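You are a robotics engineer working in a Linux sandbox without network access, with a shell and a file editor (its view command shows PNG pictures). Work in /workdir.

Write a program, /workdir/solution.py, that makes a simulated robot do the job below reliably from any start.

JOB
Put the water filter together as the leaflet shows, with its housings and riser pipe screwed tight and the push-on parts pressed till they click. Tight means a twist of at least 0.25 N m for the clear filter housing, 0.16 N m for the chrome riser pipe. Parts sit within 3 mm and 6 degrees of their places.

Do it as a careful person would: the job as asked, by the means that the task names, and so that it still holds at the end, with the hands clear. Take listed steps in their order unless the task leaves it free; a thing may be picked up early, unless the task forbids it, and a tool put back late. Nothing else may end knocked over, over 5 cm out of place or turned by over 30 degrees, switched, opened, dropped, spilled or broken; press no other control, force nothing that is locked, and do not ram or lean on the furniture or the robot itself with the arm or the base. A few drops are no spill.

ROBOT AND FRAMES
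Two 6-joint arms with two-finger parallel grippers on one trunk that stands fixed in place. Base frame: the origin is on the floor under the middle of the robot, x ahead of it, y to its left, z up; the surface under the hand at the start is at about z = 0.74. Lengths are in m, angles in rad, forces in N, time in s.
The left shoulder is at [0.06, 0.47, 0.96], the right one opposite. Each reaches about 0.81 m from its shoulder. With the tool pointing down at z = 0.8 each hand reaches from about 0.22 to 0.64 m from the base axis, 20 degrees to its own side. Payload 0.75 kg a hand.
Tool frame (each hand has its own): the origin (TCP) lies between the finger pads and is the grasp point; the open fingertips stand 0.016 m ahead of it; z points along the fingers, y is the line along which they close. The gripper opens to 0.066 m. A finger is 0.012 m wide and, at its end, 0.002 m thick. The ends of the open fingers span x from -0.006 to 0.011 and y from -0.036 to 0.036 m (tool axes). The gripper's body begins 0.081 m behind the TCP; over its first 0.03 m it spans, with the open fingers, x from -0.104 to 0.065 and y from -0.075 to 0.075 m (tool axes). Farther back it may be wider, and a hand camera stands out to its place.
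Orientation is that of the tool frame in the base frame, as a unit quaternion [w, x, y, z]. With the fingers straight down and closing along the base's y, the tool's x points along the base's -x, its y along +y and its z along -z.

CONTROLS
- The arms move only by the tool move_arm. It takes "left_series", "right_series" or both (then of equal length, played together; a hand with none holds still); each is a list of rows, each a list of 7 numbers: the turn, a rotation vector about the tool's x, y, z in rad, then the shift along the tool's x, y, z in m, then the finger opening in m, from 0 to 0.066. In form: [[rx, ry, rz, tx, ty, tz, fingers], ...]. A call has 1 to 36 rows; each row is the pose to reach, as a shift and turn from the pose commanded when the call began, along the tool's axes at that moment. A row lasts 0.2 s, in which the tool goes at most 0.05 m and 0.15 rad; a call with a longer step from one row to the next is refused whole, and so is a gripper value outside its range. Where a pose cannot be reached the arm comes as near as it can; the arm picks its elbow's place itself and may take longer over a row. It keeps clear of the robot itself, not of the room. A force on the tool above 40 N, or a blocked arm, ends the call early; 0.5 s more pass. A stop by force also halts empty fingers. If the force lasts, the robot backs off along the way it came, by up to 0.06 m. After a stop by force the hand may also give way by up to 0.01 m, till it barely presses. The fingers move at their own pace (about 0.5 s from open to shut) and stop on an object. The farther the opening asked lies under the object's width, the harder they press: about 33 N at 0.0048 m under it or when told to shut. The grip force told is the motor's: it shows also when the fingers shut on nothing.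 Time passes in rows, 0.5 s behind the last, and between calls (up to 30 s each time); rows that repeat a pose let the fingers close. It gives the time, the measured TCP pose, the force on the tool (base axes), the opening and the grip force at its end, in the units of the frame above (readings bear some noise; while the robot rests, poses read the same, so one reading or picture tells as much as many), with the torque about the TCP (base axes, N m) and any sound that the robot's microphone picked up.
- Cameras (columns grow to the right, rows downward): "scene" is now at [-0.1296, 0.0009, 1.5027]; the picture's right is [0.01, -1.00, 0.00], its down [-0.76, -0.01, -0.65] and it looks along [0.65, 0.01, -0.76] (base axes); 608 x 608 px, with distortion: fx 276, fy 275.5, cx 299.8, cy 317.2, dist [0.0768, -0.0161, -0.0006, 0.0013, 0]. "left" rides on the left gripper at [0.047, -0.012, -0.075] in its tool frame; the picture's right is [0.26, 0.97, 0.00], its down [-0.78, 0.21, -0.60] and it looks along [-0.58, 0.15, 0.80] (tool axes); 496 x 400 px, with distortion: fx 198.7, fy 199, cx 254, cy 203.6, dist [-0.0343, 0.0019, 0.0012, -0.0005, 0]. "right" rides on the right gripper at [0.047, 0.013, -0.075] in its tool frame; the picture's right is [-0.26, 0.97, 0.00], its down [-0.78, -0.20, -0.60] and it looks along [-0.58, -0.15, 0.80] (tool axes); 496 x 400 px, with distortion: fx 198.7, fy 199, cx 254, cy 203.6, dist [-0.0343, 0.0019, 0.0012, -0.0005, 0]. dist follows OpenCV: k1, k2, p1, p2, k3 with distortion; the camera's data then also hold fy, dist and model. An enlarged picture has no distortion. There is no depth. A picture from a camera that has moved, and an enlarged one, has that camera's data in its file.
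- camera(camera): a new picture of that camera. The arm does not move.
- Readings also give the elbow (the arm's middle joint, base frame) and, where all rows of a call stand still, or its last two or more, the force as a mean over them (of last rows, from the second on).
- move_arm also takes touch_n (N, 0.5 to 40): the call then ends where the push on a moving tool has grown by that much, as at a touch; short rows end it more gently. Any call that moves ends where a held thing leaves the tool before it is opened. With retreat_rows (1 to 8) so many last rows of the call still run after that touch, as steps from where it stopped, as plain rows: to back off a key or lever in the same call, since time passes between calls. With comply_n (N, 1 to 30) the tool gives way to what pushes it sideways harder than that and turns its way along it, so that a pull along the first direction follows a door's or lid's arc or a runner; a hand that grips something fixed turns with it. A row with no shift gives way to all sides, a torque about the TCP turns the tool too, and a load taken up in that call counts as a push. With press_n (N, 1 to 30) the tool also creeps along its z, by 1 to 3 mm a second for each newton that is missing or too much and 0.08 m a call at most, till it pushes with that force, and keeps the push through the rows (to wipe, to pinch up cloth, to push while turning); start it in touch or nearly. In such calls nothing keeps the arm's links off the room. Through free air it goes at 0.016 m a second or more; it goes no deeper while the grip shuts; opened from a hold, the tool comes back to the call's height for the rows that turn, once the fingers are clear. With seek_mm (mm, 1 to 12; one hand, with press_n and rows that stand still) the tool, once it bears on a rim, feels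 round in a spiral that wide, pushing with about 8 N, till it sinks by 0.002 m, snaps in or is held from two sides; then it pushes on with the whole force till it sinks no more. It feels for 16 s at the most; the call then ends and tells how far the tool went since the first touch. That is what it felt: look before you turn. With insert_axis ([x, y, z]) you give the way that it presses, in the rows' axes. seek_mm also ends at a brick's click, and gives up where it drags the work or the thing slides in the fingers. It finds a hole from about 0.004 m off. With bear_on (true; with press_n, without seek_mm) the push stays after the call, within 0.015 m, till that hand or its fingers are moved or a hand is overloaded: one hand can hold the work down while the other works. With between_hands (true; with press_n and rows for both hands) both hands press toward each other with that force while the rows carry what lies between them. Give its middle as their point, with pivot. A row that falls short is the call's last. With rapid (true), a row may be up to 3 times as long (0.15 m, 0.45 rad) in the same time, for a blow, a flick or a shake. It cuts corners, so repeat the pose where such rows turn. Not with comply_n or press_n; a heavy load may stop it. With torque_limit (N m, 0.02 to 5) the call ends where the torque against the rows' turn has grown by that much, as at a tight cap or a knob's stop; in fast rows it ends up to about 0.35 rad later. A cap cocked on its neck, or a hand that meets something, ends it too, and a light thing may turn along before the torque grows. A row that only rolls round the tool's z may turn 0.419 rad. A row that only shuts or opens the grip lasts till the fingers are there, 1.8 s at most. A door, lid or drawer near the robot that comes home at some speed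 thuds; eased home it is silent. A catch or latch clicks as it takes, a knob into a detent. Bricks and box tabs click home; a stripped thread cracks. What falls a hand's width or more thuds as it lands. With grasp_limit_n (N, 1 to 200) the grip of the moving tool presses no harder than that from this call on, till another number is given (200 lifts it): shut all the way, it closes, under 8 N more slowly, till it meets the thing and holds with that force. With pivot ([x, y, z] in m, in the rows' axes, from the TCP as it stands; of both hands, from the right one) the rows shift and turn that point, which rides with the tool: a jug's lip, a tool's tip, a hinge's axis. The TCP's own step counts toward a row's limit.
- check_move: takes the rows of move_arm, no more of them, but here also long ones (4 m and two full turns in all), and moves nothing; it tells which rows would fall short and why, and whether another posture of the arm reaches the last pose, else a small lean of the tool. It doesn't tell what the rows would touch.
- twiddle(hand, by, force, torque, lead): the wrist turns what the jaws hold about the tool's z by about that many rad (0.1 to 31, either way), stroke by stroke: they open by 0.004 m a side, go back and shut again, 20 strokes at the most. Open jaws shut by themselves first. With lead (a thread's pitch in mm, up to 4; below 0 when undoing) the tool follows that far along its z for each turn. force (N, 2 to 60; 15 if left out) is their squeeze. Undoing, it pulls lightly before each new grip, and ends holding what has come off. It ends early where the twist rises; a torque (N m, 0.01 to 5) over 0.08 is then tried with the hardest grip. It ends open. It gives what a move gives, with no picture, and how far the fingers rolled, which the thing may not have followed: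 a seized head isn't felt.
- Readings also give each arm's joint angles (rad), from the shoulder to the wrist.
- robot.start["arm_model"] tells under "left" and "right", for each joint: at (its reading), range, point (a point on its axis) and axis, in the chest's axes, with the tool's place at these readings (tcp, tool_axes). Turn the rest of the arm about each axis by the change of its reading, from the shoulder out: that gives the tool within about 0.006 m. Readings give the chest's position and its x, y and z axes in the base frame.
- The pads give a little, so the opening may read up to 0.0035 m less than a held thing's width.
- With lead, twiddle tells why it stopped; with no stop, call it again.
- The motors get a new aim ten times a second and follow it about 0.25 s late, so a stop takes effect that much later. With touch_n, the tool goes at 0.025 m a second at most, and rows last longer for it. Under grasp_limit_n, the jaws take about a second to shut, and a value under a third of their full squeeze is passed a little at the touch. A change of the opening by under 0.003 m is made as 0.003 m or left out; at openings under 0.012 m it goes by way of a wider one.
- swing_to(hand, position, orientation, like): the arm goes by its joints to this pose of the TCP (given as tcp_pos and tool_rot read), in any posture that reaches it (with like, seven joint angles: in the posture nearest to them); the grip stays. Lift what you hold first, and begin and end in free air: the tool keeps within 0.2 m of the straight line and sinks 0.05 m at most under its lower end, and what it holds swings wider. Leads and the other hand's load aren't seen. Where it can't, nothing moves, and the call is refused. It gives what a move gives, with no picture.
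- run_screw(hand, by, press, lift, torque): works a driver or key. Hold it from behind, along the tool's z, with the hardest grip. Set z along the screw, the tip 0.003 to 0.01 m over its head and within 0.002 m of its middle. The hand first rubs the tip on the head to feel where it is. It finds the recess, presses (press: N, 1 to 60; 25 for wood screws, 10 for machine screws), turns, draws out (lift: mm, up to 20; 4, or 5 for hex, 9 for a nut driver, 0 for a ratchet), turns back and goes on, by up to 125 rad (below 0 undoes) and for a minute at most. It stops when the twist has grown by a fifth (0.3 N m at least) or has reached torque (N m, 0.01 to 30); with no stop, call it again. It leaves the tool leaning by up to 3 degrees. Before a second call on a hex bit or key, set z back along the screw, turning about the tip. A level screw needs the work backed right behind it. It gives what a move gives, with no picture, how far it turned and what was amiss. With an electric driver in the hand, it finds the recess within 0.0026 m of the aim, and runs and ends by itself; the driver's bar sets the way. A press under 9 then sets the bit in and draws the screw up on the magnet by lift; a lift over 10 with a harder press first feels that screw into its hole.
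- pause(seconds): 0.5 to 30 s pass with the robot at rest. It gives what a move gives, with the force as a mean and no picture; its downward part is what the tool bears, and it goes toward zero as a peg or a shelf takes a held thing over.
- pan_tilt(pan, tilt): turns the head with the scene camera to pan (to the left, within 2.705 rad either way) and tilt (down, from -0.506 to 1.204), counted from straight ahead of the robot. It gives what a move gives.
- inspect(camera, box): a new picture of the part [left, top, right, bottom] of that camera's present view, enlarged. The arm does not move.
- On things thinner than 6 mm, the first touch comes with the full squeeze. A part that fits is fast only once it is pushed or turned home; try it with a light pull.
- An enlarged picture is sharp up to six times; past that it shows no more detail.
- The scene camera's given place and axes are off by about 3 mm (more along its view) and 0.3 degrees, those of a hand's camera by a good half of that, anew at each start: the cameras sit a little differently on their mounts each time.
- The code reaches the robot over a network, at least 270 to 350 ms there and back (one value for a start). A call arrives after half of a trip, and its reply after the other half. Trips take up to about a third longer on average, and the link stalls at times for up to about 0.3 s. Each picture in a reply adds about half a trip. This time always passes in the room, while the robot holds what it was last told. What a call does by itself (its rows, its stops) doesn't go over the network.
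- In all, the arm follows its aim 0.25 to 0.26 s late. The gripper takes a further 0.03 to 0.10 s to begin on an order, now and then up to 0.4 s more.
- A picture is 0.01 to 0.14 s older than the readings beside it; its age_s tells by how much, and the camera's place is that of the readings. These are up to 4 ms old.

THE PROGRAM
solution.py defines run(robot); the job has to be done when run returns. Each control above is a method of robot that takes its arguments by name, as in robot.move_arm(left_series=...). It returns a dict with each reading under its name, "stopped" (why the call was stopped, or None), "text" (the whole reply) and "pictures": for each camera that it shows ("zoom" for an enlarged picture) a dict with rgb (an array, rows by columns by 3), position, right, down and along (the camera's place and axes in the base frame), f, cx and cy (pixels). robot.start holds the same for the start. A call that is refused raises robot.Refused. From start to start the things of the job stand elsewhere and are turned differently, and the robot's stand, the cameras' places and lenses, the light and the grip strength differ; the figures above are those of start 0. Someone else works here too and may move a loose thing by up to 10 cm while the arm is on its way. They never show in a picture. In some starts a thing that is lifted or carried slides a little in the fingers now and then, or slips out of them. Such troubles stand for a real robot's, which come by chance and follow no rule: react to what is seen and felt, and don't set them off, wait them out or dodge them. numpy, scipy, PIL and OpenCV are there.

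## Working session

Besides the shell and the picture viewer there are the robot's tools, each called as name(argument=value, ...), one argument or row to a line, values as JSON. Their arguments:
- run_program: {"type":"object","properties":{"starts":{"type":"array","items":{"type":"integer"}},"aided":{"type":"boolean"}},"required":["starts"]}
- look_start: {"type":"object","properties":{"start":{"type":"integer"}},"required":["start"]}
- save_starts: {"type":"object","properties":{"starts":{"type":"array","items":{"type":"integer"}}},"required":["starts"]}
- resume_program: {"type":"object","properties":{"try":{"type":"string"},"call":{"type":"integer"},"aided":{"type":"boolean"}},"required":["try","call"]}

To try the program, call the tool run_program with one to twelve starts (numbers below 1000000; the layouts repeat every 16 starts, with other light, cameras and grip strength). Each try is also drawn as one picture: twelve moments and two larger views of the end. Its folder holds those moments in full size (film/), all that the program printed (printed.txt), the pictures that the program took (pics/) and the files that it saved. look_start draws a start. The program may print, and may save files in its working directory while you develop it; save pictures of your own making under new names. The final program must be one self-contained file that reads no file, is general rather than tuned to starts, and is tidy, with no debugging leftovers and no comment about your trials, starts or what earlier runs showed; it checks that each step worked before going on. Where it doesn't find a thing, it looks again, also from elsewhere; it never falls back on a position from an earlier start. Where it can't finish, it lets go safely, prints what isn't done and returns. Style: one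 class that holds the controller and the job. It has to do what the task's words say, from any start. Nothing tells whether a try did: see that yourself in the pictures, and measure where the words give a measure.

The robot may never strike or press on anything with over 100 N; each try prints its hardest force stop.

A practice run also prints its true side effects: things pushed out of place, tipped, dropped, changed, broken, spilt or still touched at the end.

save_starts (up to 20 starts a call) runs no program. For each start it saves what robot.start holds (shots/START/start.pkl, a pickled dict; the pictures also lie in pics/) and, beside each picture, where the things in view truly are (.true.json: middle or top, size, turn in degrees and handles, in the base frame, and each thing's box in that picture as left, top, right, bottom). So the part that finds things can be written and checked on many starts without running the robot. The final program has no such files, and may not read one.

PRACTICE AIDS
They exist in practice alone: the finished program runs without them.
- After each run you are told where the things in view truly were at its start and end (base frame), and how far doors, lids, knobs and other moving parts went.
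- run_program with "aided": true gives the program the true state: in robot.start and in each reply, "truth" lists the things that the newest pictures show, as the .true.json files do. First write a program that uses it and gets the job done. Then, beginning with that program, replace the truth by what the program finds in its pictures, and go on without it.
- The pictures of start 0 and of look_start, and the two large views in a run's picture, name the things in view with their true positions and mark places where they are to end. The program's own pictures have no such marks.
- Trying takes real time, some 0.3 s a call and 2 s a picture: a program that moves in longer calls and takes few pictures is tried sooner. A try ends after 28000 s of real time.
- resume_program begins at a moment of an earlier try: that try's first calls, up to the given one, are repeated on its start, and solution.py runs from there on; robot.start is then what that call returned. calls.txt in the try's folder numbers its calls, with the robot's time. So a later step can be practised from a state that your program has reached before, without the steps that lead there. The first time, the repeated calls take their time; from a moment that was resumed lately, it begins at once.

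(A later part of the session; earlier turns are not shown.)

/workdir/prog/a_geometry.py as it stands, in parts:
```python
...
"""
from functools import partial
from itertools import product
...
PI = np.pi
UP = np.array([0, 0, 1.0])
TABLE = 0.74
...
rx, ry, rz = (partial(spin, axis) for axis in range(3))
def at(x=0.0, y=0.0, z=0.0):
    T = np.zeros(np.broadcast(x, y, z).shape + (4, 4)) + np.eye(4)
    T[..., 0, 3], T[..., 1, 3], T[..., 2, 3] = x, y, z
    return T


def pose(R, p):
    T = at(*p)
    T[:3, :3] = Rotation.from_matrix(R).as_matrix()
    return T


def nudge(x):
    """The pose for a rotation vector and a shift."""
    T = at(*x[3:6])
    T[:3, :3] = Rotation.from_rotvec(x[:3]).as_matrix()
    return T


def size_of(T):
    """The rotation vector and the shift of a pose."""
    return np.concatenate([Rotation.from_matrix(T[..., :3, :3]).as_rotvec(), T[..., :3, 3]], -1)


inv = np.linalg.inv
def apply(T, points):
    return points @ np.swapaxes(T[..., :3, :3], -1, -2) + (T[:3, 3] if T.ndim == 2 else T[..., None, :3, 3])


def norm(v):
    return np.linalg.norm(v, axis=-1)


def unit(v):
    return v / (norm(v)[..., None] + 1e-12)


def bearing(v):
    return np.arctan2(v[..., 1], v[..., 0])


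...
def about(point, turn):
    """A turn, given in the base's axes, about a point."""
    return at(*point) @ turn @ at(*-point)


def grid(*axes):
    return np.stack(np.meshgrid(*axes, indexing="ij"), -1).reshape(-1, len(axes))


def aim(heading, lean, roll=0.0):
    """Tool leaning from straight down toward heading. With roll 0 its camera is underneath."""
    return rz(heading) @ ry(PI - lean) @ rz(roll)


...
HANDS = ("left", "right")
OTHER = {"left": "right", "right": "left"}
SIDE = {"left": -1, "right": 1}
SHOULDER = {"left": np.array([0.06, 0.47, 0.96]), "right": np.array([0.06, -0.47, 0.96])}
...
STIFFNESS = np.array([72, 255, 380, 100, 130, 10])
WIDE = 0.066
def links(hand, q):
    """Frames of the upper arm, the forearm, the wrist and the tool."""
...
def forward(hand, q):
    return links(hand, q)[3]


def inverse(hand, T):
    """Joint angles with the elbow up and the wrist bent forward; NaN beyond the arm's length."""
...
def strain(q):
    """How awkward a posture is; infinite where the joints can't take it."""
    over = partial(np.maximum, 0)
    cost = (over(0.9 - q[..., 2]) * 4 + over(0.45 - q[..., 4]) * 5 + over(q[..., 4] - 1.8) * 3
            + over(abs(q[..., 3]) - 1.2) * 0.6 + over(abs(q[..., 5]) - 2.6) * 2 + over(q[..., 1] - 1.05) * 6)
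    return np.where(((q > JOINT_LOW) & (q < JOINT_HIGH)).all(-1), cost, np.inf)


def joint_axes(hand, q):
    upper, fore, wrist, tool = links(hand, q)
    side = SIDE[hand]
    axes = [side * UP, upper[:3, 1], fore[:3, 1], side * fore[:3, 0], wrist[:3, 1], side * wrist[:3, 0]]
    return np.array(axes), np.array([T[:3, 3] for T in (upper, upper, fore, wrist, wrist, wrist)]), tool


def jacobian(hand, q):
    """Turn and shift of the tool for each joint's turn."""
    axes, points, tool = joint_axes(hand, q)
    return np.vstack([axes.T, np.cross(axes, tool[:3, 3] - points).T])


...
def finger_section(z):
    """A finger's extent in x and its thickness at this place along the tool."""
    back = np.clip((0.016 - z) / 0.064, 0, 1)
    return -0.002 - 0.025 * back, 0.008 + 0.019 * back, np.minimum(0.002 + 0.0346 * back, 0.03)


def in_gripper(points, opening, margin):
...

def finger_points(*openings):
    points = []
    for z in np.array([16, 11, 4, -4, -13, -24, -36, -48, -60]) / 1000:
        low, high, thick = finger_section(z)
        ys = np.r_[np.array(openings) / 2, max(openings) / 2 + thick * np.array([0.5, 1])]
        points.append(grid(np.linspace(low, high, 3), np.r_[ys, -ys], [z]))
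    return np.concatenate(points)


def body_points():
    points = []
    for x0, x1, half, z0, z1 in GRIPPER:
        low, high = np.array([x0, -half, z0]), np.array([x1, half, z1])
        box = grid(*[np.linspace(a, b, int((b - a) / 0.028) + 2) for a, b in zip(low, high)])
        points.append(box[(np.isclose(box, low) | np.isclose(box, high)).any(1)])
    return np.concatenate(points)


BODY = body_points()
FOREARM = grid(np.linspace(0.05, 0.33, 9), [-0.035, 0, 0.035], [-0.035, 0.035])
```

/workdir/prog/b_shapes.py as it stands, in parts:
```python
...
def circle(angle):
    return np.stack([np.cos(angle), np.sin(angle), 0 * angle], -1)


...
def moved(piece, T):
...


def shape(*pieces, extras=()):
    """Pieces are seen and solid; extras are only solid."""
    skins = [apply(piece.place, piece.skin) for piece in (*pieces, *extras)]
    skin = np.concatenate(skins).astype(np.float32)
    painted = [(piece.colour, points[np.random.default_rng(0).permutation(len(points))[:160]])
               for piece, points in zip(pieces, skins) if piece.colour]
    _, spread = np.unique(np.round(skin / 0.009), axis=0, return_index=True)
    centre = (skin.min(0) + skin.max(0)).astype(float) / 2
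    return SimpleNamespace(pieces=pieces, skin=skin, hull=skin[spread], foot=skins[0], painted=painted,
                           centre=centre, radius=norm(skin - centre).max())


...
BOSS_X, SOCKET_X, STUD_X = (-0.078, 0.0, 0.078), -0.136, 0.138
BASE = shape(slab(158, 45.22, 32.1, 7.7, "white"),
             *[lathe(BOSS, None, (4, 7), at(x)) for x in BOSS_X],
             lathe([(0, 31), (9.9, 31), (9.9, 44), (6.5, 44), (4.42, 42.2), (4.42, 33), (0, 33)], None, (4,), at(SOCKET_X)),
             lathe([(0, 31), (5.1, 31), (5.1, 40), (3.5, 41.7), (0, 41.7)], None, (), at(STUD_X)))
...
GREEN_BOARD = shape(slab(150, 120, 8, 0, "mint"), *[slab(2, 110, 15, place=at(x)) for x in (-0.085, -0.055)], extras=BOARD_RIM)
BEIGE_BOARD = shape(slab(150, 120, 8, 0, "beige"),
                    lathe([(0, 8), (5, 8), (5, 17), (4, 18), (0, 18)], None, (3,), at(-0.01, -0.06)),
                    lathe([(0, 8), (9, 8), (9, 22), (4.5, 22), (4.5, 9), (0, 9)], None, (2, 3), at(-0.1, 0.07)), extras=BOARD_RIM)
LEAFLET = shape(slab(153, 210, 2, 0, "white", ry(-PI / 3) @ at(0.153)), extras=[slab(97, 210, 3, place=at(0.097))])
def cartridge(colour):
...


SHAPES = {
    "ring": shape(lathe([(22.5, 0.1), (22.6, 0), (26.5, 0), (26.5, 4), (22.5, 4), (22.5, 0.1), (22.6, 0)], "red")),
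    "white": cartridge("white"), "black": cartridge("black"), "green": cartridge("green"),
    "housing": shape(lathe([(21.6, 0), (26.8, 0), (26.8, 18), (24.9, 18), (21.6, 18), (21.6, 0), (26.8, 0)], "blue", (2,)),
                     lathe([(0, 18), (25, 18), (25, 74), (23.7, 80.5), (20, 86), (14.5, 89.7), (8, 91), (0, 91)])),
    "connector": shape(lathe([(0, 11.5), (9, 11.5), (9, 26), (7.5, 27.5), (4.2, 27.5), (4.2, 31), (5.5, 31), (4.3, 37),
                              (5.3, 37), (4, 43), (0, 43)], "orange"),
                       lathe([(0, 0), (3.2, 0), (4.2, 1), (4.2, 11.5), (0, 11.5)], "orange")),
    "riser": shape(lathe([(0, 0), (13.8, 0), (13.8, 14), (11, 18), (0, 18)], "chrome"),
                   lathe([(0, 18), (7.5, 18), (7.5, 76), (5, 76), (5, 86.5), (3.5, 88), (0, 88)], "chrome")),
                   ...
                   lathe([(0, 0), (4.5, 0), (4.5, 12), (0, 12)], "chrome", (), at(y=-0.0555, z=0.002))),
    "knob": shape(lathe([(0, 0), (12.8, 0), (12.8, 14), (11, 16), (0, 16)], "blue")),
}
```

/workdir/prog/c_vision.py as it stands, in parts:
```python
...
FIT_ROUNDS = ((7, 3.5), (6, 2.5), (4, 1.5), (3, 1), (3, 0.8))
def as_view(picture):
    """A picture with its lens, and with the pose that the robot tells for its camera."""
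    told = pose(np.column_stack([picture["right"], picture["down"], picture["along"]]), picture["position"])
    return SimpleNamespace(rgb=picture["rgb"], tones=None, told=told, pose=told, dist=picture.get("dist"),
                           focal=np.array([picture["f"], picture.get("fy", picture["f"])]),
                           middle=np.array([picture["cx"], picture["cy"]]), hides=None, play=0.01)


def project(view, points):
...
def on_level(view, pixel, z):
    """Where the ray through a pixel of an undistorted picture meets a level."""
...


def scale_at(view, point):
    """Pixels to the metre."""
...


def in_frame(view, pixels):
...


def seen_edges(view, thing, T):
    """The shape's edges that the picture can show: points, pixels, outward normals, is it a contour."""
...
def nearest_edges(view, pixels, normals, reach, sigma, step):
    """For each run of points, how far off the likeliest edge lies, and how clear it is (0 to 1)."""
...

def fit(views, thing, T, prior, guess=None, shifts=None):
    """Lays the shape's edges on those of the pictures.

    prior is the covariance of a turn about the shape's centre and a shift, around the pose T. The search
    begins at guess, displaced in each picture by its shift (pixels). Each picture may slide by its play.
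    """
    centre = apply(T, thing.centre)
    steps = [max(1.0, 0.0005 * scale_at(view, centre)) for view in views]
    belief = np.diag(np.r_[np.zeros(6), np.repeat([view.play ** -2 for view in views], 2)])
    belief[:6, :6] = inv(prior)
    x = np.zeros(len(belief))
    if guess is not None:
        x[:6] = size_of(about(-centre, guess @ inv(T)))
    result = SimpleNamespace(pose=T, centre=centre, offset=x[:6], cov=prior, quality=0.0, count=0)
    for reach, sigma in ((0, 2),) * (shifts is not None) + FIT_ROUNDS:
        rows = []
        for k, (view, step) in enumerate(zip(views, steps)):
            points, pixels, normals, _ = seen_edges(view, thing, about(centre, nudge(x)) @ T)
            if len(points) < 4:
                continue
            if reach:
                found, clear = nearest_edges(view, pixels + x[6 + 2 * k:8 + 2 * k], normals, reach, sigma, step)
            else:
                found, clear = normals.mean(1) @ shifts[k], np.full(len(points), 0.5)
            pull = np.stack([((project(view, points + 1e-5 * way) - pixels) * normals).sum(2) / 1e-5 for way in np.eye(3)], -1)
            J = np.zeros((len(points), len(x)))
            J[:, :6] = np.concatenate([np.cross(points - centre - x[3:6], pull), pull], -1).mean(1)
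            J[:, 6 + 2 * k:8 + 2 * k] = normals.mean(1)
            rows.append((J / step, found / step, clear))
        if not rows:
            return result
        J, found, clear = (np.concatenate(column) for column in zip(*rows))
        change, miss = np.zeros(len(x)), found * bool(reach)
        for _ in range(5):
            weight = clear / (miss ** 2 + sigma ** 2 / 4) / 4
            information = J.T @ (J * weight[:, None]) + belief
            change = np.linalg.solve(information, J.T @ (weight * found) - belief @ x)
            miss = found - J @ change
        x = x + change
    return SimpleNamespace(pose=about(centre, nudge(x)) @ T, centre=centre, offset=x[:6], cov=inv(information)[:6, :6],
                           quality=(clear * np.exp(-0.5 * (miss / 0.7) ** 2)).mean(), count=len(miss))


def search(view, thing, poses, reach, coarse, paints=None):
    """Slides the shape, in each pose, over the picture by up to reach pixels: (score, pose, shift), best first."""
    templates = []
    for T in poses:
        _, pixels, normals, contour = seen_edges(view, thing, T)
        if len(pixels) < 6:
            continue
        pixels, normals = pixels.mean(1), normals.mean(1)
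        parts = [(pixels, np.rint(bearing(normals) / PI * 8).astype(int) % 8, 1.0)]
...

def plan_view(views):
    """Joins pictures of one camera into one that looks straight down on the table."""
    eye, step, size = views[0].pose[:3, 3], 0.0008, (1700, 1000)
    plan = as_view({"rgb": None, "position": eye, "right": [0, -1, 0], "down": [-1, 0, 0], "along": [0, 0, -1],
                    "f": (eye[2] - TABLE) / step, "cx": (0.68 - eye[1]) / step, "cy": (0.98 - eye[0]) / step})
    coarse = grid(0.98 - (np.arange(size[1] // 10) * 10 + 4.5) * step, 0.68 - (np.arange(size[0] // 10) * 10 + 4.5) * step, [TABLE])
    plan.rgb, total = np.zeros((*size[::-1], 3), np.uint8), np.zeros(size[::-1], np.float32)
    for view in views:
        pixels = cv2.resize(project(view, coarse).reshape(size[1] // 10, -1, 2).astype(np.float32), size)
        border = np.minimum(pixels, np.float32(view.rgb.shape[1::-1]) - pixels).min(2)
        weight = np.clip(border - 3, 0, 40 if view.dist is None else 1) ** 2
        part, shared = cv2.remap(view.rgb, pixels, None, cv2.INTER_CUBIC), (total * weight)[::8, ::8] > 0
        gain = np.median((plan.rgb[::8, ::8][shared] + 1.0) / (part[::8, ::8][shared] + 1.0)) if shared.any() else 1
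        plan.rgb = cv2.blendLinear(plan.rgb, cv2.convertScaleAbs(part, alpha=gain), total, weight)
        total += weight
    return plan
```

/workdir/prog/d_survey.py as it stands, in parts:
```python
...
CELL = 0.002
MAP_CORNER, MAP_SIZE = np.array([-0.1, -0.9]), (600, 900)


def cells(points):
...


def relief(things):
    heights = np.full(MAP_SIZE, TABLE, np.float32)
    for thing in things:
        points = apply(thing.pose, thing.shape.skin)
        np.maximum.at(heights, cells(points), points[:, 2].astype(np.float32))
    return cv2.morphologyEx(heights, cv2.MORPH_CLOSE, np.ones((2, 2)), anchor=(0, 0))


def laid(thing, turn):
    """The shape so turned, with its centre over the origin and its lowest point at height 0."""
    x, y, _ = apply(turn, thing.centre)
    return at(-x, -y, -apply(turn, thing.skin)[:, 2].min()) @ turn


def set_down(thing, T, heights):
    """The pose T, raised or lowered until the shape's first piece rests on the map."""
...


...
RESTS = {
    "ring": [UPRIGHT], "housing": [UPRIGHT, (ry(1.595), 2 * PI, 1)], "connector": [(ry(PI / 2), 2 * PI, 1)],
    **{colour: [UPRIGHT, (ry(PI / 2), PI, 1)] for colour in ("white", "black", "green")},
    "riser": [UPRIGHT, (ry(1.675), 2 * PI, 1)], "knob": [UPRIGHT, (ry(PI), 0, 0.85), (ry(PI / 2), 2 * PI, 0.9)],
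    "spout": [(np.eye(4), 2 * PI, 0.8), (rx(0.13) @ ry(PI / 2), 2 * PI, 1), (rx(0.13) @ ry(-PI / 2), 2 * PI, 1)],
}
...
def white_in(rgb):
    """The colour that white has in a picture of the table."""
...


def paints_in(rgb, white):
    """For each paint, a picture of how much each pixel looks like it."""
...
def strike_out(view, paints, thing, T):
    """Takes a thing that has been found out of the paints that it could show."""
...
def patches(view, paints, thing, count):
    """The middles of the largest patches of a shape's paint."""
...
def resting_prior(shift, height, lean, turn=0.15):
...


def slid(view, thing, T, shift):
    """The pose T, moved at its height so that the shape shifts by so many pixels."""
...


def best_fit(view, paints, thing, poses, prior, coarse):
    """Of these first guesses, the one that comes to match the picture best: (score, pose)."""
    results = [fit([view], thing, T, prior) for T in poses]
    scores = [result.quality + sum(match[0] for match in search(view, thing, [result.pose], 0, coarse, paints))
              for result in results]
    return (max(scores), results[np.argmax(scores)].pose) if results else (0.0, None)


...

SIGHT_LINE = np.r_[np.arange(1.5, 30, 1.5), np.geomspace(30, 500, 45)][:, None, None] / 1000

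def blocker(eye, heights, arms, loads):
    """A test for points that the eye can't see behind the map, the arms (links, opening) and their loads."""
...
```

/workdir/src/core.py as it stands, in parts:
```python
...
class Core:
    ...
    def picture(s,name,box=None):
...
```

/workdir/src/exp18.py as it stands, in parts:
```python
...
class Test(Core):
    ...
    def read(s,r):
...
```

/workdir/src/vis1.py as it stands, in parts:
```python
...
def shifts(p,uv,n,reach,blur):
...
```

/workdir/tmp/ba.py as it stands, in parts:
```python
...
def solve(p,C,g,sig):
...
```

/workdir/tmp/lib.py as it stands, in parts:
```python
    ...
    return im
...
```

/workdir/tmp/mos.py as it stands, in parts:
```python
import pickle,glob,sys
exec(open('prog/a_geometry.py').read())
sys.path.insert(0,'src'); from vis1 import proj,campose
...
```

```bash
cd /workdir
grep -h -o "[^|]*reach[^|]*" runs/*/log.txt | cut -c1-220 | sort | uniq -c | sort -rn | head -5; grep -h "^STOP" runs/*/log.txt | cut -c1-200| sort | uniq -c; for f in $(grep -l "snap" runs/*/log.txt); do echo $f; grep -E "^(down|f[0-9]+) " $f | sed -E 's/t [0-9.]+ pos \[[^]]*\]//; s/M \[[^]]*\]//' | cut -c1-150 | head -24; done; head -3 runs/026*/log.txt | cut -c1-900; python -c "import numpy,cv2;print(numpy.__version__,cv2.__version__)"
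```

```text
      1 NEW {'right hand out of reach, approached as far as the arm can': "row 5 (row 5: the arm can't take that pose from this posture; short by 0.005 m and 0.0 rad)"}
      1 NEW {'right hand out of reach, approached as far as the arm can': "row 4 (row 4: the arm can't take that pose from this posture; short by 0.012 m and 0.07 rad)"}
      1   follow 5 err [ 5.6 12.   6.2] dq [   5.2   -7.6  -26.8  497.8   37.9 -523.9] c-q [   4.5   16.4   34.8 -509.8  -55.2  534.7] bias [ 8.   7.4  5.3 -8.  -8.   8. ] q [0.24, 0.16, 2.5, 0.51, 0.05, -0.53] F [2.3, -2.1, 2.5
      1   follow 4 err [-7.6  5.8  5.4] dq [   0.4  -31.3  -19.6  531.4  122.8 -551.3] c-q [   5.6   40.2   30.7 -543.4 -140.1  562.1] bias [ 4.4  8.   8.  -8.  -8.   8. ] q [0.23, 0.24, 2.51, 0.55, 0.03, -0.55] F [-0.5, -1.5, 1
      1 STOP stopped in row 3 (right hand): the torque grew by the amount asked; the commanded pose is now the measured one
      1 STOP stopped in row 6 (right hand): the held thing left the tool; the commanded pose is now the measured one
runs/023_start6/log.txt
down  err [-0.5  0.5 13.6] [ 0.2 -0.1  0.2] F [1.0, 1.0, 3.2]  op 0.0148 32.3 
down  err [0.4 0.  8.6] [ 0.5 -0.5  0.3] F [-0.9, -2.5, 8.2]  op 0.0148 33.7 
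down  err [-4.2  1.2 12.9] [-0.1 -0.   1.8] F [0.7, 0.4, 2.9]  op 0.0229 33.0 
down  err [-3.3  0.6  8. ] [-0.3 -0.3  1.7] F [0.6, 0.6, 2.4]  op 0.0229 32.9 
down  err [-3.4  0.9  4. ] [-0.5 -0.3  1.6] F [1.2, 1.1, 2.9]  op 0.0226 33.2 
f5  err [-3.9  0.4  2. ] [-0.5  0.2  1.7] F [1.4, 4.0, 3.0]  op 0.0226 33.1 
f10  err [-3.4  0.9  1. ] [-0.1  0.1  1.5] F [-0.5, -1.6, 9.7]  op 0.0226 32.3 
f15  err [-3.3  1.1 -0.1] [0.  0.2 1.3] F [-3.4, -2.4, 16.1]  op 0.0229 33.3 heard: snap
f20  err [-3.4  1.2 -0.5] [0.1 0.  1.2] F [-2.7, -0.3, 19.6]  op 0.0229 32.8 
f25  err [-4.1 -0.5 -8.1] [-0.7  0.7  1.4] F [1.1, 6.5, 13.7]  op 0.0207 33.3 
down  err [-3.5  2.4 21.7] [-0.1  3.3  1.7] F [1.3, 0.6, 3.3]  op 0.0244 33.0 
down  err [-4.8  2.6 16.8] [-0.4  3.1  1.7] F [2.0, 2.6, 3.4]  op 0.0244 32.6 
down  err [-4.3  2.6 14.1] [-0.3  3.2  1.7] F [1.3, 1.4, 4.2]  op 0.0244 33.2 
f5  err [-6.7 -0.4 12. ] [-1.2  3.8  1.6] F [-2.1, -1.1, -1.7]  op 0.0241 32.9 
f10  err [-7.2 -0.7 11.9] [-1.3  3.9  1.6] F [-2.6, -3.7, 3.1]  op 0.0241 32.8 
f15  err [-7.1 -0.6 11.9] [-1.3  3.9  1.6] F [-0.9, -0.7, 10.3]  op 0.0241 32.8 
f20  err [-7.1 -1.  11.4] [-1.4  3.9  2. ] F [1.2, 1.5, 15.9]  op 0.0241 33.0 
f25  err [-7.9 -1.6  9.6] [-1.7  4.1  1.9] F [-1.7, -1.6, 17.1]  op 0.0244 32.4 
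down  err [-7.6  0.5 14.2] [-0.5  2.7  0.8] F [1.3, 1.7, 2.6]  op 0.0166 32.4 
down  err [-8.9 -0.8  8. ] [-1.  3.  1.] F [0.8, 0.1, 4.4]  op 0.0166 33.1 
down  err [-9.5 -1.2  3.1] [-1.2  3.   1.2] F [-3.9, -5.8, 3.6]  op 0.0166 33.3 
f5  err [-9.  -0.8  2.8] [-0.8  3.1  1.1] F [-9.2, -15.8, 11.7]  op 0.0166 33.3 
f10  err [-8.9 -0.3  2.3] [-0.7  3.2  0.8] F [-5.9, -12.4, 16.4]  op 0.0166 32.9 
f15  err [-8.9  0.   1.9] [-0.4  3.2  1.1] F [-3.5, -9.0, 19.7]  op 0.0166 32.9 
['chest axes', 'chest position', 'head pan, tilt', "left joints allow a turn about the tool's z of", 'left_elbow', 'left_ft_force', 'left_grip_force', 'left_joint angles', 'left_moment', 'left_opening', 'left_tcp_pos', 'left_tool_rot', 'pictures', 'right_elbow', 'right_ft_force', 'right_grip_force', 'right_joint angles', 'right_moment', 'right_opening', 'right_tcp_pos', 'right_tool_rot', 'stopped', 'text', 'time_s', 'truth']
time_s: 3.9
left_tcp_pos: [0.2595, 0.6062, 1.0988]
2.3.5 4.12.0
```

```bash
cd /workdir && sed -i 's/\[a-e\]_/[a-f]_/' tmp/lib.py && python - <<'E'
s=open('prog/c_vision.py').read()
a=s.index('def fit('); b=s.index('def search(')
s=s[:a]+'''def fit(views, thing, T, prior, guess=None, shifts=None):
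    """Lays the shape's edges on those of the pictures.

    prior is the covariance of a turn about the shape's centre and a shift, around the pose T. The fit begins
    at guess, displaced in some pictures by shifts ({index: pixels}). Each picture may slide by its play (m).
    """
    centre = apply(T, thing.centre)
    scales = [scale_at(view, centre) for view in views]
    belief = np.diag(np.r_[np.zeros(6), np.repeat([(view.play * scale) ** -2 for view, scale in zip(views, scales)], 2)])
    belief[:6, :6] = inv(prior)
    x = np.zeros(len(belief))
    if guess is not None:
        x[:6] = size_of(about(-centre, guess @ inv(T)))
    for reach, sigma in ((0, 2),) * bool(shifts) + FIT_ROUNDS:
        rows = []
        for k in range(len(views)) if reach else shifts:
            view, step = views[k], max(1.0, 0.0004 * scales[k])
            points, pixels, normals, _ = seen_edges(view, thing, about(centre, nudge(x)) @ T)
            if len(points) < 4:
                continue
            if reach:
                found, clear = nearest_edges(view, pixels + x[6 + 2 * k:8 + 2 * k], normals, reach, sigma, step)
            else:
                found, clear = normals.mean(1) @ shifts[k], np.full(len(points), 0.5)
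            pull = np.stack([((project(view, points + 1e-5 * way) - pixels) * normals).sum(2) / 1e-5 for way in np.eye(3)], -1)
            J = np.zeros((len(points), len(x)))
            J[:, :6] = np.concatenate([np.cross(points - centre - x[3:6], pull), pull], -1).mean(1)
            J[:, 6 + 2 * k:8 + 2 * k] = normals.mean(1)
            rows.append((J / step, found / step, clear))
        if not rows:
            return SimpleNamespace(pose=T, centre=centre, offset=np.zeros(6), cov=prior, quality=0.0, count=0)
        J, found, clear = (np.concatenate(column) for column in zip(*rows))
        change, miss = np.zeros(len(x)), found * bool(reach)
        for _ in range(5):
            weight = clear / (miss ** 2 + sigma ** 2 / 4) / 4
            information = J.T @ (J * weight[:, None]) + belief
            change = np.linalg.solve(information, J.T @ (weight * found) - belief @ x)
            miss = found - J @ change
        x = x + change
    return SimpleNamespace(pose=about(centre, nudge(x)) @ T, centre=centre, offset=x[:6], cov=inv(information)[:6, :6],
                           quality=(clear * np.exp(-0.5 * (miss / 0.7) ** 2)).sum() / (len(miss) + 3), count=len(miss))


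'''+s[b:]
s=s.replace('hides=None, play=0.01)','hides=None, play=1e-5)').replace('rgb=picture["rgb"], tones=None, ','rgb=picture["rgb"], ')
a=s.index('def plan_view')
s=s[:a]+'''def track(views, thing, T, prior):
    """The best fit of a shape that lies somewhere within the covariance prior of the pose T."""
    centre = apply(T, thing.centre)
    count = int(min(30, (np.trace(prior[:3, :3]) * thing.radius ** 2) / 0.002 ** 2))
    turns = np.random.default_rng(0).multivariate_normal(np.zeros(6), prior, count)
    poses = [T] + [about(centre, nudge(turn)) @ T for turn in turns]
    reach = 0.004 + 2 * np.sqrt(np.linalg.eigvalsh(prior[3:, 3:]).max())
    starts = [(T, None)]
    for k, view in enumerate(views):
        scale = scale_at(view, centre)
        matches = search(view, thing, poses, reach * scale, max(2, scale * 0.0008))
        starts += [(guess, {k: shift}) for _, guess, shift in matches[:1 + 2 // len(views)]]
    return max((fit(views, thing, T, prior, *start) for start in starts), key=lambda result: result.quality)


'''+s[a:]
open('prog/c_vision.py','w').write(s)

s=open('prog/d_survey.py').read()
a=s.index('def best_fit'); b=s.index('SIGHT_LINE')
s=s[:a]+'''def best_fit(views, paints, thing, poses, prior, coarse):
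    """Of these first guesses, the one that comes to match the pictures best: (score, pose)."""
    results = [fit(views, thing, T, prior) for T in poses]
    scores = [2 * result.quality + sum(match[0] for match in search(views[0], thing, [result.pose], 0, coarse, paints))
              for result in results]
    return (max(scores), results[np.argmax(scores)].pose) if results else (0.0, None)


def locate_large(view, paints, thing, span):
    """The best place in a plan view for a shape that stands on the table, turned by up to span: (score, pose)."""
    found, guesses = [], []
    for y in (-0.4, 0, 0.4):
        found += search(view, thing, at(0.55, y, TABLE) @ rz(np.arange(-span, span, 0.08)), 300, 6, paints)[:3]
    for _, T, shift in sorted(found, key=lambda match: -match[0])[:4]:
        T = slid(view, thing, T, shift)
        for _, U, shift in search(view, thing, T @ rz(np.arange(-3, 4) * 0.02), 30, 2, paints)[:1]:
            guesses.append(slid(view, thing, U, shift))
    return best_fit([view], paints, thing, guesses, resting_prior(0.008, 0.001, 0.003), 2)


def locate(views, paints, kind, seed, heights):
    """The best resting place for a part whose paint shows near the seed in the first picture: (score, pose)."""
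    view, thing, best = views[0], SHAPES[kind], (0.0, None)
    painted = np.concatenate([points for _, points in thing.painted]).mean(0)
    scale = scale_at(view, on_level(view, seed, TABLE + 0.02))
    coarse = max(2, scale * 0.001)
    for turn, span, likely in RESTS[kind]:
        poses, lying = [], at(z=TABLE + 0.008) @ laid(thing, turn)
        for heading in np.arange(0, span + 1e-6, min(0.011 / thing.radius, 0.26)):
            middle = apply(rz(heading) @ lying, painted)
            poses.append(at(*(on_level(view, seed, middle[2]) - middle)) @ rz(heading) @ lying)
        guesses = []
        for _, T, shift in search(view, thing, poses, 1.3 * thing.radius * scale, coarse, paints)[:3]:
            T = slid(view, thing, T, shift)
            rested = set_down(thing, T, heights)
            guesses.append(slid(view, thing, rested, project(view, apply(T, thing.centre)) - project(view, apply(rested, thing.centre))))
        score, T = best_fit(views, paints, thing, guesses, resting_prior(0.005, 0.004, 0.08), coarse)
        best = max(best, (score * likely, T), key=lambda match: match[0])
    return best


'''+s[b:]
s=s.replace('''    heights = np.full(MAP_SIZE, TABLE, np.float32)
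''','''    heights = np.full(MAP_SIZE, TABLE, np.float32)
    heights[:cells(DECK)[0]] = DECK[2]
    for shoulder in SHOULDER.values():
        cv2.circle(heights, np.array(cells(shoulder))[::-1].tolist(), 55, 0.92, -1)
''').replace('''MAP_CORNER, MAP_SIZE = np.array([-0.1, -0.9]), (600, 900)
''','''MAP_CORNER, MAP_SIZE = np.array([-0.1, -0.9]), (600, 900)
DECK = np.array([0.155, 0, 0.835])
''')
s=s.replace('''def laid(''','''def widened(heights, radius):
    size = 2 * round(abs(radius) / CELL) + 1
    return (cv2.dilate if radius > 0 else cv2.erode)(heights, cv2.getStructuringElement(cv2.MORPH_ELLIPSE, (size, size)))


def laid(''')
open('prog/d_survey.py','w').write(s)

s=open('prog/b_shapes.py').read()
s=s.replace('''    _, spread = np.unique(np.round(skin / 0.009), axis=0, return_index=True)
''','''    _, spread = np.unique(np.round(skin / 0.005).astype(int) @ [1, 1000, 1000000], return_index=True)
''')
open('prog/b_shapes.py','w').write(s)

s=open('prog/a_geometry.py').read()
a=s.index('def finger_points'); b=s.index('def body_points')
s=s[:a]+'''def finger_points(play):
    """Points of the shut fingers and of the room that they take when opened by play."""
    points = []
    for z in np.array([16, 11, 4, -4, -13, -24, -36, -48, -60]) / 1000:
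        low, high, thick = finger_section(z)
        ys = np.array([1e-6, (play / 2 + thick) / 2, play / 2 + thick])
        points.append(grid(np.linspace(low, high, 3), np.r_[ys, -ys], [z]))
    return np.concatenate(points)


'''+s[b:]
s=s.replace('''BODY = body_points()
''','''PLAY = 0.012
FINGERS, BODY = finger_points(PLAY), body_points()
''')
s+='''

def fingers_at(width):
    return FINGERS + np.sign(FINGERS) * [0, 0.5, 0] * np.asarray(width)[..., None, None]
'''
s=s.replace('''def grid(*axes):''','''def between(A, B, step, turn=0.1):
    """Poses along the straight way from A to B, without A."""
    rotation, shift = size_of(B @ inv(A))[:3], B[:3, 3] - A[:3, 3]
    count = int(max(1, norm(shift) / step, norm(rotation) / turn)) + 1
    return np.array([about(A[:3, 3], nudge(np.r_[rotation, shift] * k / count)) @ A for k in range(1, count + 1)])


def over(value):
    return np.maximum(value, 0)


def grid(*axes):''').replace('''    over = partial(np.maximum, 0)
''','').replace('from functools import partial','from functools import lru_cache, partial')
open('prog/a_geometry.py','w').write(s)
E
cat > prog/e_grasps.py <<'E'


# ---------------------------------------------------------------- grasps

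AZIMUTHS = np.arange(24) * PI / 12
LEANS = (0, 0.2, 0.4, 0.6, 0.8, 1.0, 1.2, 1.4)

# Where a part can be held: height, width, and how much less good that is than the best hold.
CARTRIDGE_HOLDS = [(0.064, 0.0286, 0), (0.045, 0.0286, 0.4)]
HOLDS = {
    "ring": [(-0.001, 0.004, 0), (0.001, 0.004, 0.7), (0.003, 0.004, 1.2)],
    "white": CARTRIDGE_HOLDS, "black": CARTRIDGE_HOLDS, "green": CARTRIDGE_HOLDS,
    "housing": [(0.062, 0.05, 0), (0.046, 0.05, 0.4)],
    "connector": [(0.019, 0.018, 0), (0.022, 0.018, 0.3)],
    "riser": [(0.05, 0.015, 0), (0.066, 0.015, 0.3), (0.034, 0.015, 0.4)],
    "spout": [(0.007, 0.024, 0), (0.013, 0.024, 0), (0.019, 0.024, 0), (0.033, 0.007, 2)],
    "knob": [(0.009, 0.0256, 0)],
}


def hold(z, lean, roll, reach, y=0.0):
    """The tool in a part's frame, when the part's axis passes between the pads, reach beyond the TCP."""
    return at(0, y, z) @ aim(0, lean, roll) @ at(-0.003, 0, -reach)


@lru_cache(maxsize=None)
def grasps(kind):
    """All the ways to hold a part, each at all azimuths: tool poses in its frame, widths and costs."""
    leans = {"ring": LEANS[1:6], "knob": np.arange(0, 3.1, 0.2)}.get(kind, LEANS)
    reaches = {"ring": (0.016,), "housing": (0.002,)}.get(kind, (0.005, 0.0085, 0.012))
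    found = []
    for (z, width, cost), lean, roll, reach in product(HOLDS[kind], leans, (0, PI), reaches):
        poses = rz(AZIMUTHS) @ hold(z, lean, roll, reach, 0.0245 * (kind == "ring"))
        points = apply(inv(poses if kind == "spout" else poses[:1]), SHAPES[kind].hull)
        clash = (in_gripper(points, width + 0.003, 0) | in_gripper(points, width + PLAY, 0)).any(1)
        cost += 0.4 * lean + 12 * (reach - reaches[0]) + 1.2e4 * (reach - reaches[0]) ** 2
        if not clash.all():
            found.append((poses, width, np.where(clash, np.inf, np.full(len(poses), cost))))
    return [np.array(column) for column in zip(*found)]


def obstacles(things):
    """The map of heights, widened by several margins (mm)."""
    heights = relief(things)
    return {margin: widened(heights, margin / 1000) for margin in (-2, 2, 6, 14, 28)}


def depth_in(heights, points):
    """How far the deepest of each set of points lies in the map."""
    return (heights[cells(points)] - points[..., 2]).max(-1)


def crowding(maps, hand, q, tools, widths):
    """How close the arm comes to other things in each of these poses; infinite where it would hit them."""
    body = np.concatenate([apply(tools, BODY), apply(links(hand, q)[1], FOREARM)], -2)
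    cost = np.where(depth_in(maps[14], body) > -0.006, np.inf, 0.7 * (depth_in(maps[28], body) > -0.02))
    free = np.isfinite(cost)
    fingers = apply(tools[free], fingers_at(widths[free]))
    where = cells(fingers)
    depth = {margin: (maps[margin][where] - fingers[..., 2]).max(-1) for margin in (-2, 2, 6, 14)}
    cost[free] += (np.where(depth[-2] > 0.0015, np.inf, 0) + 0.4 * (depth[2] > -0.0015)
                   + np.clip((depth[2] - 0.001) * 1200, 0, 5) + np.clip((depth[6] - 0.002) * 200, 0, 1.2)
                   + np.clip((depth[14] - 0.003) * 50, 0, 0.4))
    return cost


def best_stretch(costs, lengths):
    """The run of samples that best combines length and ease: (cost, first index, last index)."""
    options = [(costs[k:k + n + 1].max() + costs[k:k + n + 1].mean() + 14 / n, k, k + n)
               for n in lengths for k in range(len(costs) - n)]
    return min(options)


# ---------------------------------------------------------------- the job

def fitting(kind, x, stops, rest, seat, **ways):
    """A step. Heights of the part's foot over the table: where it meets things, where it rests, where it ends."""
    return SimpleNamespace(kind=kind, x=x, stops=stops, rest=rest, seat=seat, **{"strokes": (), "shoulder": None, **ways})


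def strokes(z, width, angle, squeeze, tight=None):
    """Turning by the grip at this height; it ends after angle, or when the twist has reached tight (N m)."""
    return SimpleNamespace(z=z, width=width, angle=angle, squeeze=squeeze, tight=tight)


LEAFLET_STEPS = [
    [fitting("ring", x, (0.044,), 0.0475, 0.030) for x in BOSS_X],
    [fitting(colour, x, (0.048,), 0.030, 0.030) for colour, x in zip(("white", "black", "green"), BOSS_X)],
    [fitting("housing", x, (0.11, 0.044), 0.0425, 0.0335, pitch=0.003, strokes=[strokes(0.06, 0.05, 26, 22, 0.36)])
     for x in BOSS_X],
    [fitting("connector", SOCKET_X, (0.044,), 0.035, 0.0325, shoulder=(0.0275, 0.011))],
    [fitting("riser", STUD_X, (0.042,), 0.036, 0.030, pitch=0.0015,
             strokes=[strokes(0.062, 0.015, 24, 20), strokes(0.009, 0.0276, 9, 24, 0.24)])],
    [fitting("spout", STUD_X, (0.118,), 0.1085, 0.1065, shoulder=(0.026, 0.007))],
    [fitting("knob", STUD_X, (0.1435,), 0.135, 0.133, shoulder=(0.016, 0))],
]
SWIVEL = strokes(0.032, 0.007, 0, 200)

# The unknowns: the base's place and turn, the scene camera's error, and for each arm the errors of its joints,
# of its camera's mount and of its shoulder's place.
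SLOTS = {"scene": slice(3, 9), "left": slice(9, 24), "right": slice(24, 39)}
DOUBT = np.r_[10, 10, 30, 5, 5, 5, 3, 3, 5, [25, 10, 12, 45, 45, 45, 3, 3, 3, 1.5, 1.5, 2, 2, 2, 2] * 2] / 1000
DRIFT = np.r_[0.15, 0.15, 0.8, np.zeros(6), [0.3, 0.3, 0.3, 0.6, 0.6, 0.6, *np.zeros(9)] * 2] / 1000
E
```

```text
(no output)
```

```bash
cd /workdir && cat > prog/f_job.py <<'E'


class FilterJob:
    """Controller and job. A step that goes wrong raises RuntimeError; it is then cleared up and tried again."""

    def __init__(self, robot):
        self.robot, self.reading, self.snapped = robot, None, False
        self.lenses = {camera: as_view(picture) for camera, picture in robot.start["pictures"].items()}
        self.state, self.cov = np.zeros(len(DOUBT)), np.diag(DOUBT ** 2)
        self.arms = {hand: SimpleNamespace(q=None, command=None, bias=np.zeros(6), opening=WIDE, load=None) for hand in HANDS}
        self.note(robot.start)
        for hand, arm in self.arms.items():
            arm.mount = inv(forward(hand, arm.q)) @ self.lenses[hand].told
        self.steps = [[SimpleNamespace(**vars(step), part=None, done=False) for step in group] for group in LEAFLET_STEPS]
        self.parts = [SimpleNamespace(kind=step.kind, shape=SHAPES[step.kind], pose=None, seat=None, last=None)
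                      for group in self.steps for step in group]
        self.props, self.assembly, self.built_in, self.front = [], BASE, [], DECK[0]

    # ------------------------------------------------------------ what is known

    def note(self, reading):
        self.reading = reading
        self.snapped |= "snap" in str(reading.get("heard"))
        for hand, arm in self.arms.items():
            q = np.delete(reading[hand + "_joint angles"], 2)
            J, miss = jacobian(hand, q)[3:], reading[hand + "_tcp_pos"] - forward(hand, q)[:3, 3]
            arm.q = q + J.T @ np.linalg.solve(J @ J.T + 0.035 * np.eye(3), miss)

    def base(self, state=None):
        x, y, turn = (self.state if state is None else state)[:3]
        return at(x, y, TABLE) @ rz(turn)

    def tool(self, hand, q=None, state=None):
        """Where the tool truly is at these joint readings."""
        error = (self.state if state is None else state)[SLOTS[hand]]
        return at(*error[12:]) @ forward(hand, (self.arms[hand].q if q is None else q) + error[:6])

    def joints(self, hand, T):
        """The joint readings at which the tool truly has the pose T."""
        error = self.state[SLOTS[hand]]
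        return inverse(hand, at(*-error[12:]) @ T) - error[:6]

    def camera_pose(self, view, state):
        error = state[SLOTS[view.camera]]
        if view.camera == "scene":
            return self.lenses["scene"].told @ nudge(error) @ inv(self.lenses["scene"].told) @ view.told
        return self.tool(view.camera, view.q, state) @ inv(forward(view.camera, view.q)) @ view.told @ nudge(error[6:12])

    def things(self, *without):
        """All that stands on the table, but for these parts (and the base, if BASE is among them)."""
        for part in self.parts:
            if part.seat is not None:
                part.pose = self.base() @ part.seat
        things = self.props + [SimpleNamespace(shape=BASE, pose=self.base())] + self.parts
        return [thing for thing in things
                if thing.pose is not None and not any(other is thing or other is thing.shape for other in without)]

    def loose(self, kind=None):
        return [part for part in self.parts if part.pose is not None and part.seat is None and kind in (None, part.kind)]

    # ------------------------------------------------------------ moving

    def resync(self, hand):
        """Makes the robot's aim known again, by sending the arm to where it is."""
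        arm = self.arms[hand]
        arm.command, arm.bias = arm.q + slack(hand, arm.q)[0], np.zeros(6)
        T = forward(hand, arm.command)
        self.note(self.robot.swing_to(hand=hand, position=T[:3, 3].tolist(), like=np.insert(arm.command, 2, 0).tolist(),
                                      orientation=np.roll(Rotation.from_matrix(T[:3, :3]).as_quat(), 1).tolist()))

    def drive(self, hand, commands, **options):
        """Plays joint commands as rows of tool poses."""
        arm, stops = self.arms[hand], np.array([self.arms[hand].command, *commands])
        if np.isnan(stops).any():
            raise RuntimeError(f"a pose is out of the {hand} arm's reach")
        counts = (strides(forward(hand, stops)) / (3 if options.get("rapid") else 1)).astype(int) + 1
        rows = np.concatenate([np.linspace(a, b, count + 1)[1:] for a, b, count in zip(stops, stops[1:], counts)])
        for batch in np.array_split(rows, (len(rows) + 35) // 36):
            series = size_of(inv(forward(hand, arm.command)) @ forward(hand, batch))
            self.note(self.robot.move_arm(**{hand + "_series": np.insert(series, 6, arm.opening, 1).tolist()}, **options))
            arm.command, stopped = batch[-1], self.reading["stopped"]
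            if stopped or "out of reach" in self.reading["text"]:
                self.resync(hand)
                raise RuntimeError(stopped or f"the {hand} arm fell short")

    def follow(self, hand, path, learn=False, **options):
        """Takes the joints along a path, leading each by its sag and by its friction."""
        arm, commands = self.arms[hand], []
        sag, friction = slack(hand, arm.q)
        side = np.clip((arm.command - arm.q - sag - arm.bias) / friction, -1, 1)
        for before, q in zip([arm.q, *path], path):
            side = np.clip(side + (q - before) / 0.0006, -1, 1)
            sag, friction = slack(hand, q)
            commands.append(q + sag + arm.bias + side * friction)
        self.drive(hand, commands, **options)
        if learn:
            arm.bias = np.clip(arm.bias + 0.4 * (path[-1] - arm.q), -0.008, 0.008)

    def move(self, hand, T, step=0.015, learn=False):
        self.follow(hand, self.joints(hand, between(self.tool(hand), T, step)), learn)

    def settle(self, hand, T, tolerance, tries=4):
        """Moves in free air until the readings agree with the pose."""
        for _ in range(tries):
            miss = size_of(inv(T) @ self.tool(hand))
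            if norm(miss[3:]) < tolerance and norm(miss[:3]) < 20 * tolerance:
                break
            self.move(hand, T, learn=True)

    def pushing(self, hand, T, force):
        """The joint command with which the tool, held at the pose T, exerts this force."""
        q = self.joints(hand, T)
        J, (sag, friction) = jacobian(hand, q), slack(hand, q)
        side = np.clip(3 * np.linalg.solve(J, np.r_[0, 0, 0, unit(force)]), -1, 1)
        return q + sag + self.arms[hand].bias + side * friction + J[3:].T @ force / STIFFNESS

    def press(self, hand, T, newtons):
        command = self.pushing(hand, T, -newtons * UP)
        self.drive(hand, [*np.linspace(self.arms[hand].command, command, 5)[1:], command])

    def relax(self, hand):
        arm = self.arms[hand]
        self.drive(hand, np.linspace(arm.command, arm.q + slack(hand, arm.q)[0] + arm.bias, 3)[1:])

    def grip(self, hand, opening, squeeze=200):
        self.arms[hand].opening = min(opening, WIDE)
        self.drive(hand, [self.arms[hand].command], grasp_limit_n=squeeze)

    def grips(self, hand, width):
        return max(width - 0.005, 0.0008) < self.reading[hand + "_opening"] < width + 0.003

    def let_go(self, hand, width):
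        """Opens the fingers and draws them back along the tool."""
        self.relax(hand)
        self.grip(hand, width + PLAY)
        self.arms[hand].load = None
        self.move(hand, self.tool(hand) @ at(z=-STANDOFF))

    def route(self, hand, goal):
        """Joint angles that lead up, across and down to the goal, over the things on the table."""
        arm = self.arms[hand]
        points = np.r_[BODY, fingers_at(max(arm.opening - PLAY, 0))[::5]]
        if arm.load:
            points = np.r_[points, apply(inv(arm.load.grasp), arm.load.part.shape.hull[::4])]
        heights = widened(relief(self.things()), 0.028)
        roomy, best = np.maximum(heights + 0.025, CRUISE), (np.inf, None)

        def rising(q, level):
            T = self.tool(hand, q)
            ladder = self.joints(hand, at(z=np.arange(0.025, level - apply(T, points)[:, 2].min() + 0.02, 0.025)) @ T)
            return [q, *ladder[np.cumsum(strain(ladder)) < np.inf]]

        for level, arch in product((0, CRUISE, 0.89, 0.92, 0.95), (0, 0.12, 0.3)):
            up, down = rising(arm.q, level), rising(goal, level)
            share = np.linspace(0, 1, 40)[:, None]
            across = up[-1] + share * (down[-1] - up[-1]) - arch * np.sqrt(4 * share * (1 - share)) * np.eye(6)[1]
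            tools = self.tool(hand, across)
            swept = np.concatenate([apply(tools, points), apply(links(hand, across)[1], FOREARM)], 1)
            depth = over(depth_in(roomy, swept)) + 10 * over(depth_in(heights, swept))
            cost = 1000 * depth[1:] @ norm(np.diff(swept[..., :2], axis=0)).max(1) + 0.08 * len(up + down) + 3 * arch
            if cost < best[0]:
                gone = np.r_[0, np.cumsum(strides(tools))]
                marks = np.linspace(0, gone[-1], int(gone[-1] * 1.15) + 3)[1:]
                best = (cost, [*up[1:], *np.transpose([np.interp(marks, gone, joint) for joint in across.T]), *down[-2::-1]])
        return np.array(best[1])

    def travel(self, hand, T, give_way=True):
        goal, other = self.joints(hand, T), OTHER[hand]
        if np.isnan(goal).any():
            raise RuntimeError(f"a pose is out of the {hand} arm's reach")
        path = self.route(hand, goal)
        if give_way and norm(skeleton(hand, path)[:, :, None] - skeleton(other, self.arms[other].q)).min() < 0.13:
            self.park(other)
        self.arms[hand].bias = np.zeros(6)
        self.follow(hand, path)

    def park(self, hand):
        T = at(0.27, -0.6 * SIDE[hand], 1.1) @ aim(-0.3 * SIDE[hand], 0)
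        if norm(self.tool(hand)[:3, 3] - T[:3, 3]) > 0.04:
            self.travel(hand, T, give_way=False)

    def effort(self, hand, tools, widths, maps, clear=()):
        """The cost of each tool pose. The arm must also reach the poses in clear, which go with them."""
        q = self.joints(hand, tools)
        lean = np.arccos(np.clip(-tools[..., 2, 2], -1, 1))
        cost = np.where(lean < 1.42, strain(q) + 2 * over(lean - 0.9), np.inf)
        for others in clear:
            fine = cost < 8
            cost[fine] += 0.3 * strain(self.joints(hand, others[fine]))
        fine = cost < 8
        cost[fine] += crowding(maps, hand, q[fine], tools[fine], np.broadcast_to(widths, cost.shape)[fine])
        return np.where(fine, cost, np.inf)

    # ------------------------------------------------------------ looking

    def present_view(self, camera):
        """A camera's lens at its present pose."""
        view = SimpleNamespace(**vars(self.lenses[camera]), camera=camera)
        if camera != "scene":
            view.q = self.arms[camera].q
            view.told = forward(camera, view.q) @ self.arms[camera].mount
        view.pose = self.camera_pose(view, self.state)
        return view

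    def picture(self, camera, point, size):
        """An enlarged picture of so many metres round a point."""
        whole = self.present_view(camera)
        frame = np.array(whole.rgb.shape[1::-1])
        half = np.minimum(max(size / 2 * scale_at(whole, point), frame[0] / 12), frame / 2)
        middle = np.clip(project(whole, point), half, frame - half)
        self.note(self.robot.inspect(camera=camera, box=np.r_[middle - half, middle + half].astype(int).tolist()))
        view = as_view(self.reading["pictures"]["zoom"])
        view.camera, view.q, view.play = camera, self.arms[camera].q if camera in HANDS else None, 0.0015
        view.pose = self.camera_pose(view, self.state)
        return view

    def screen(self, views, *without):
        """Tells the views what stands in their way."""
        heights, arms, loads = relief(self.things(*without)), [], []
        for hand, arm in self.arms.items():
            frames = links(hand, arm.q + self.state[SLOTS[hand]][:6])
            arms.append(((*frames[:3], self.tool(hand)), self.reading[hand + "_opening"]))
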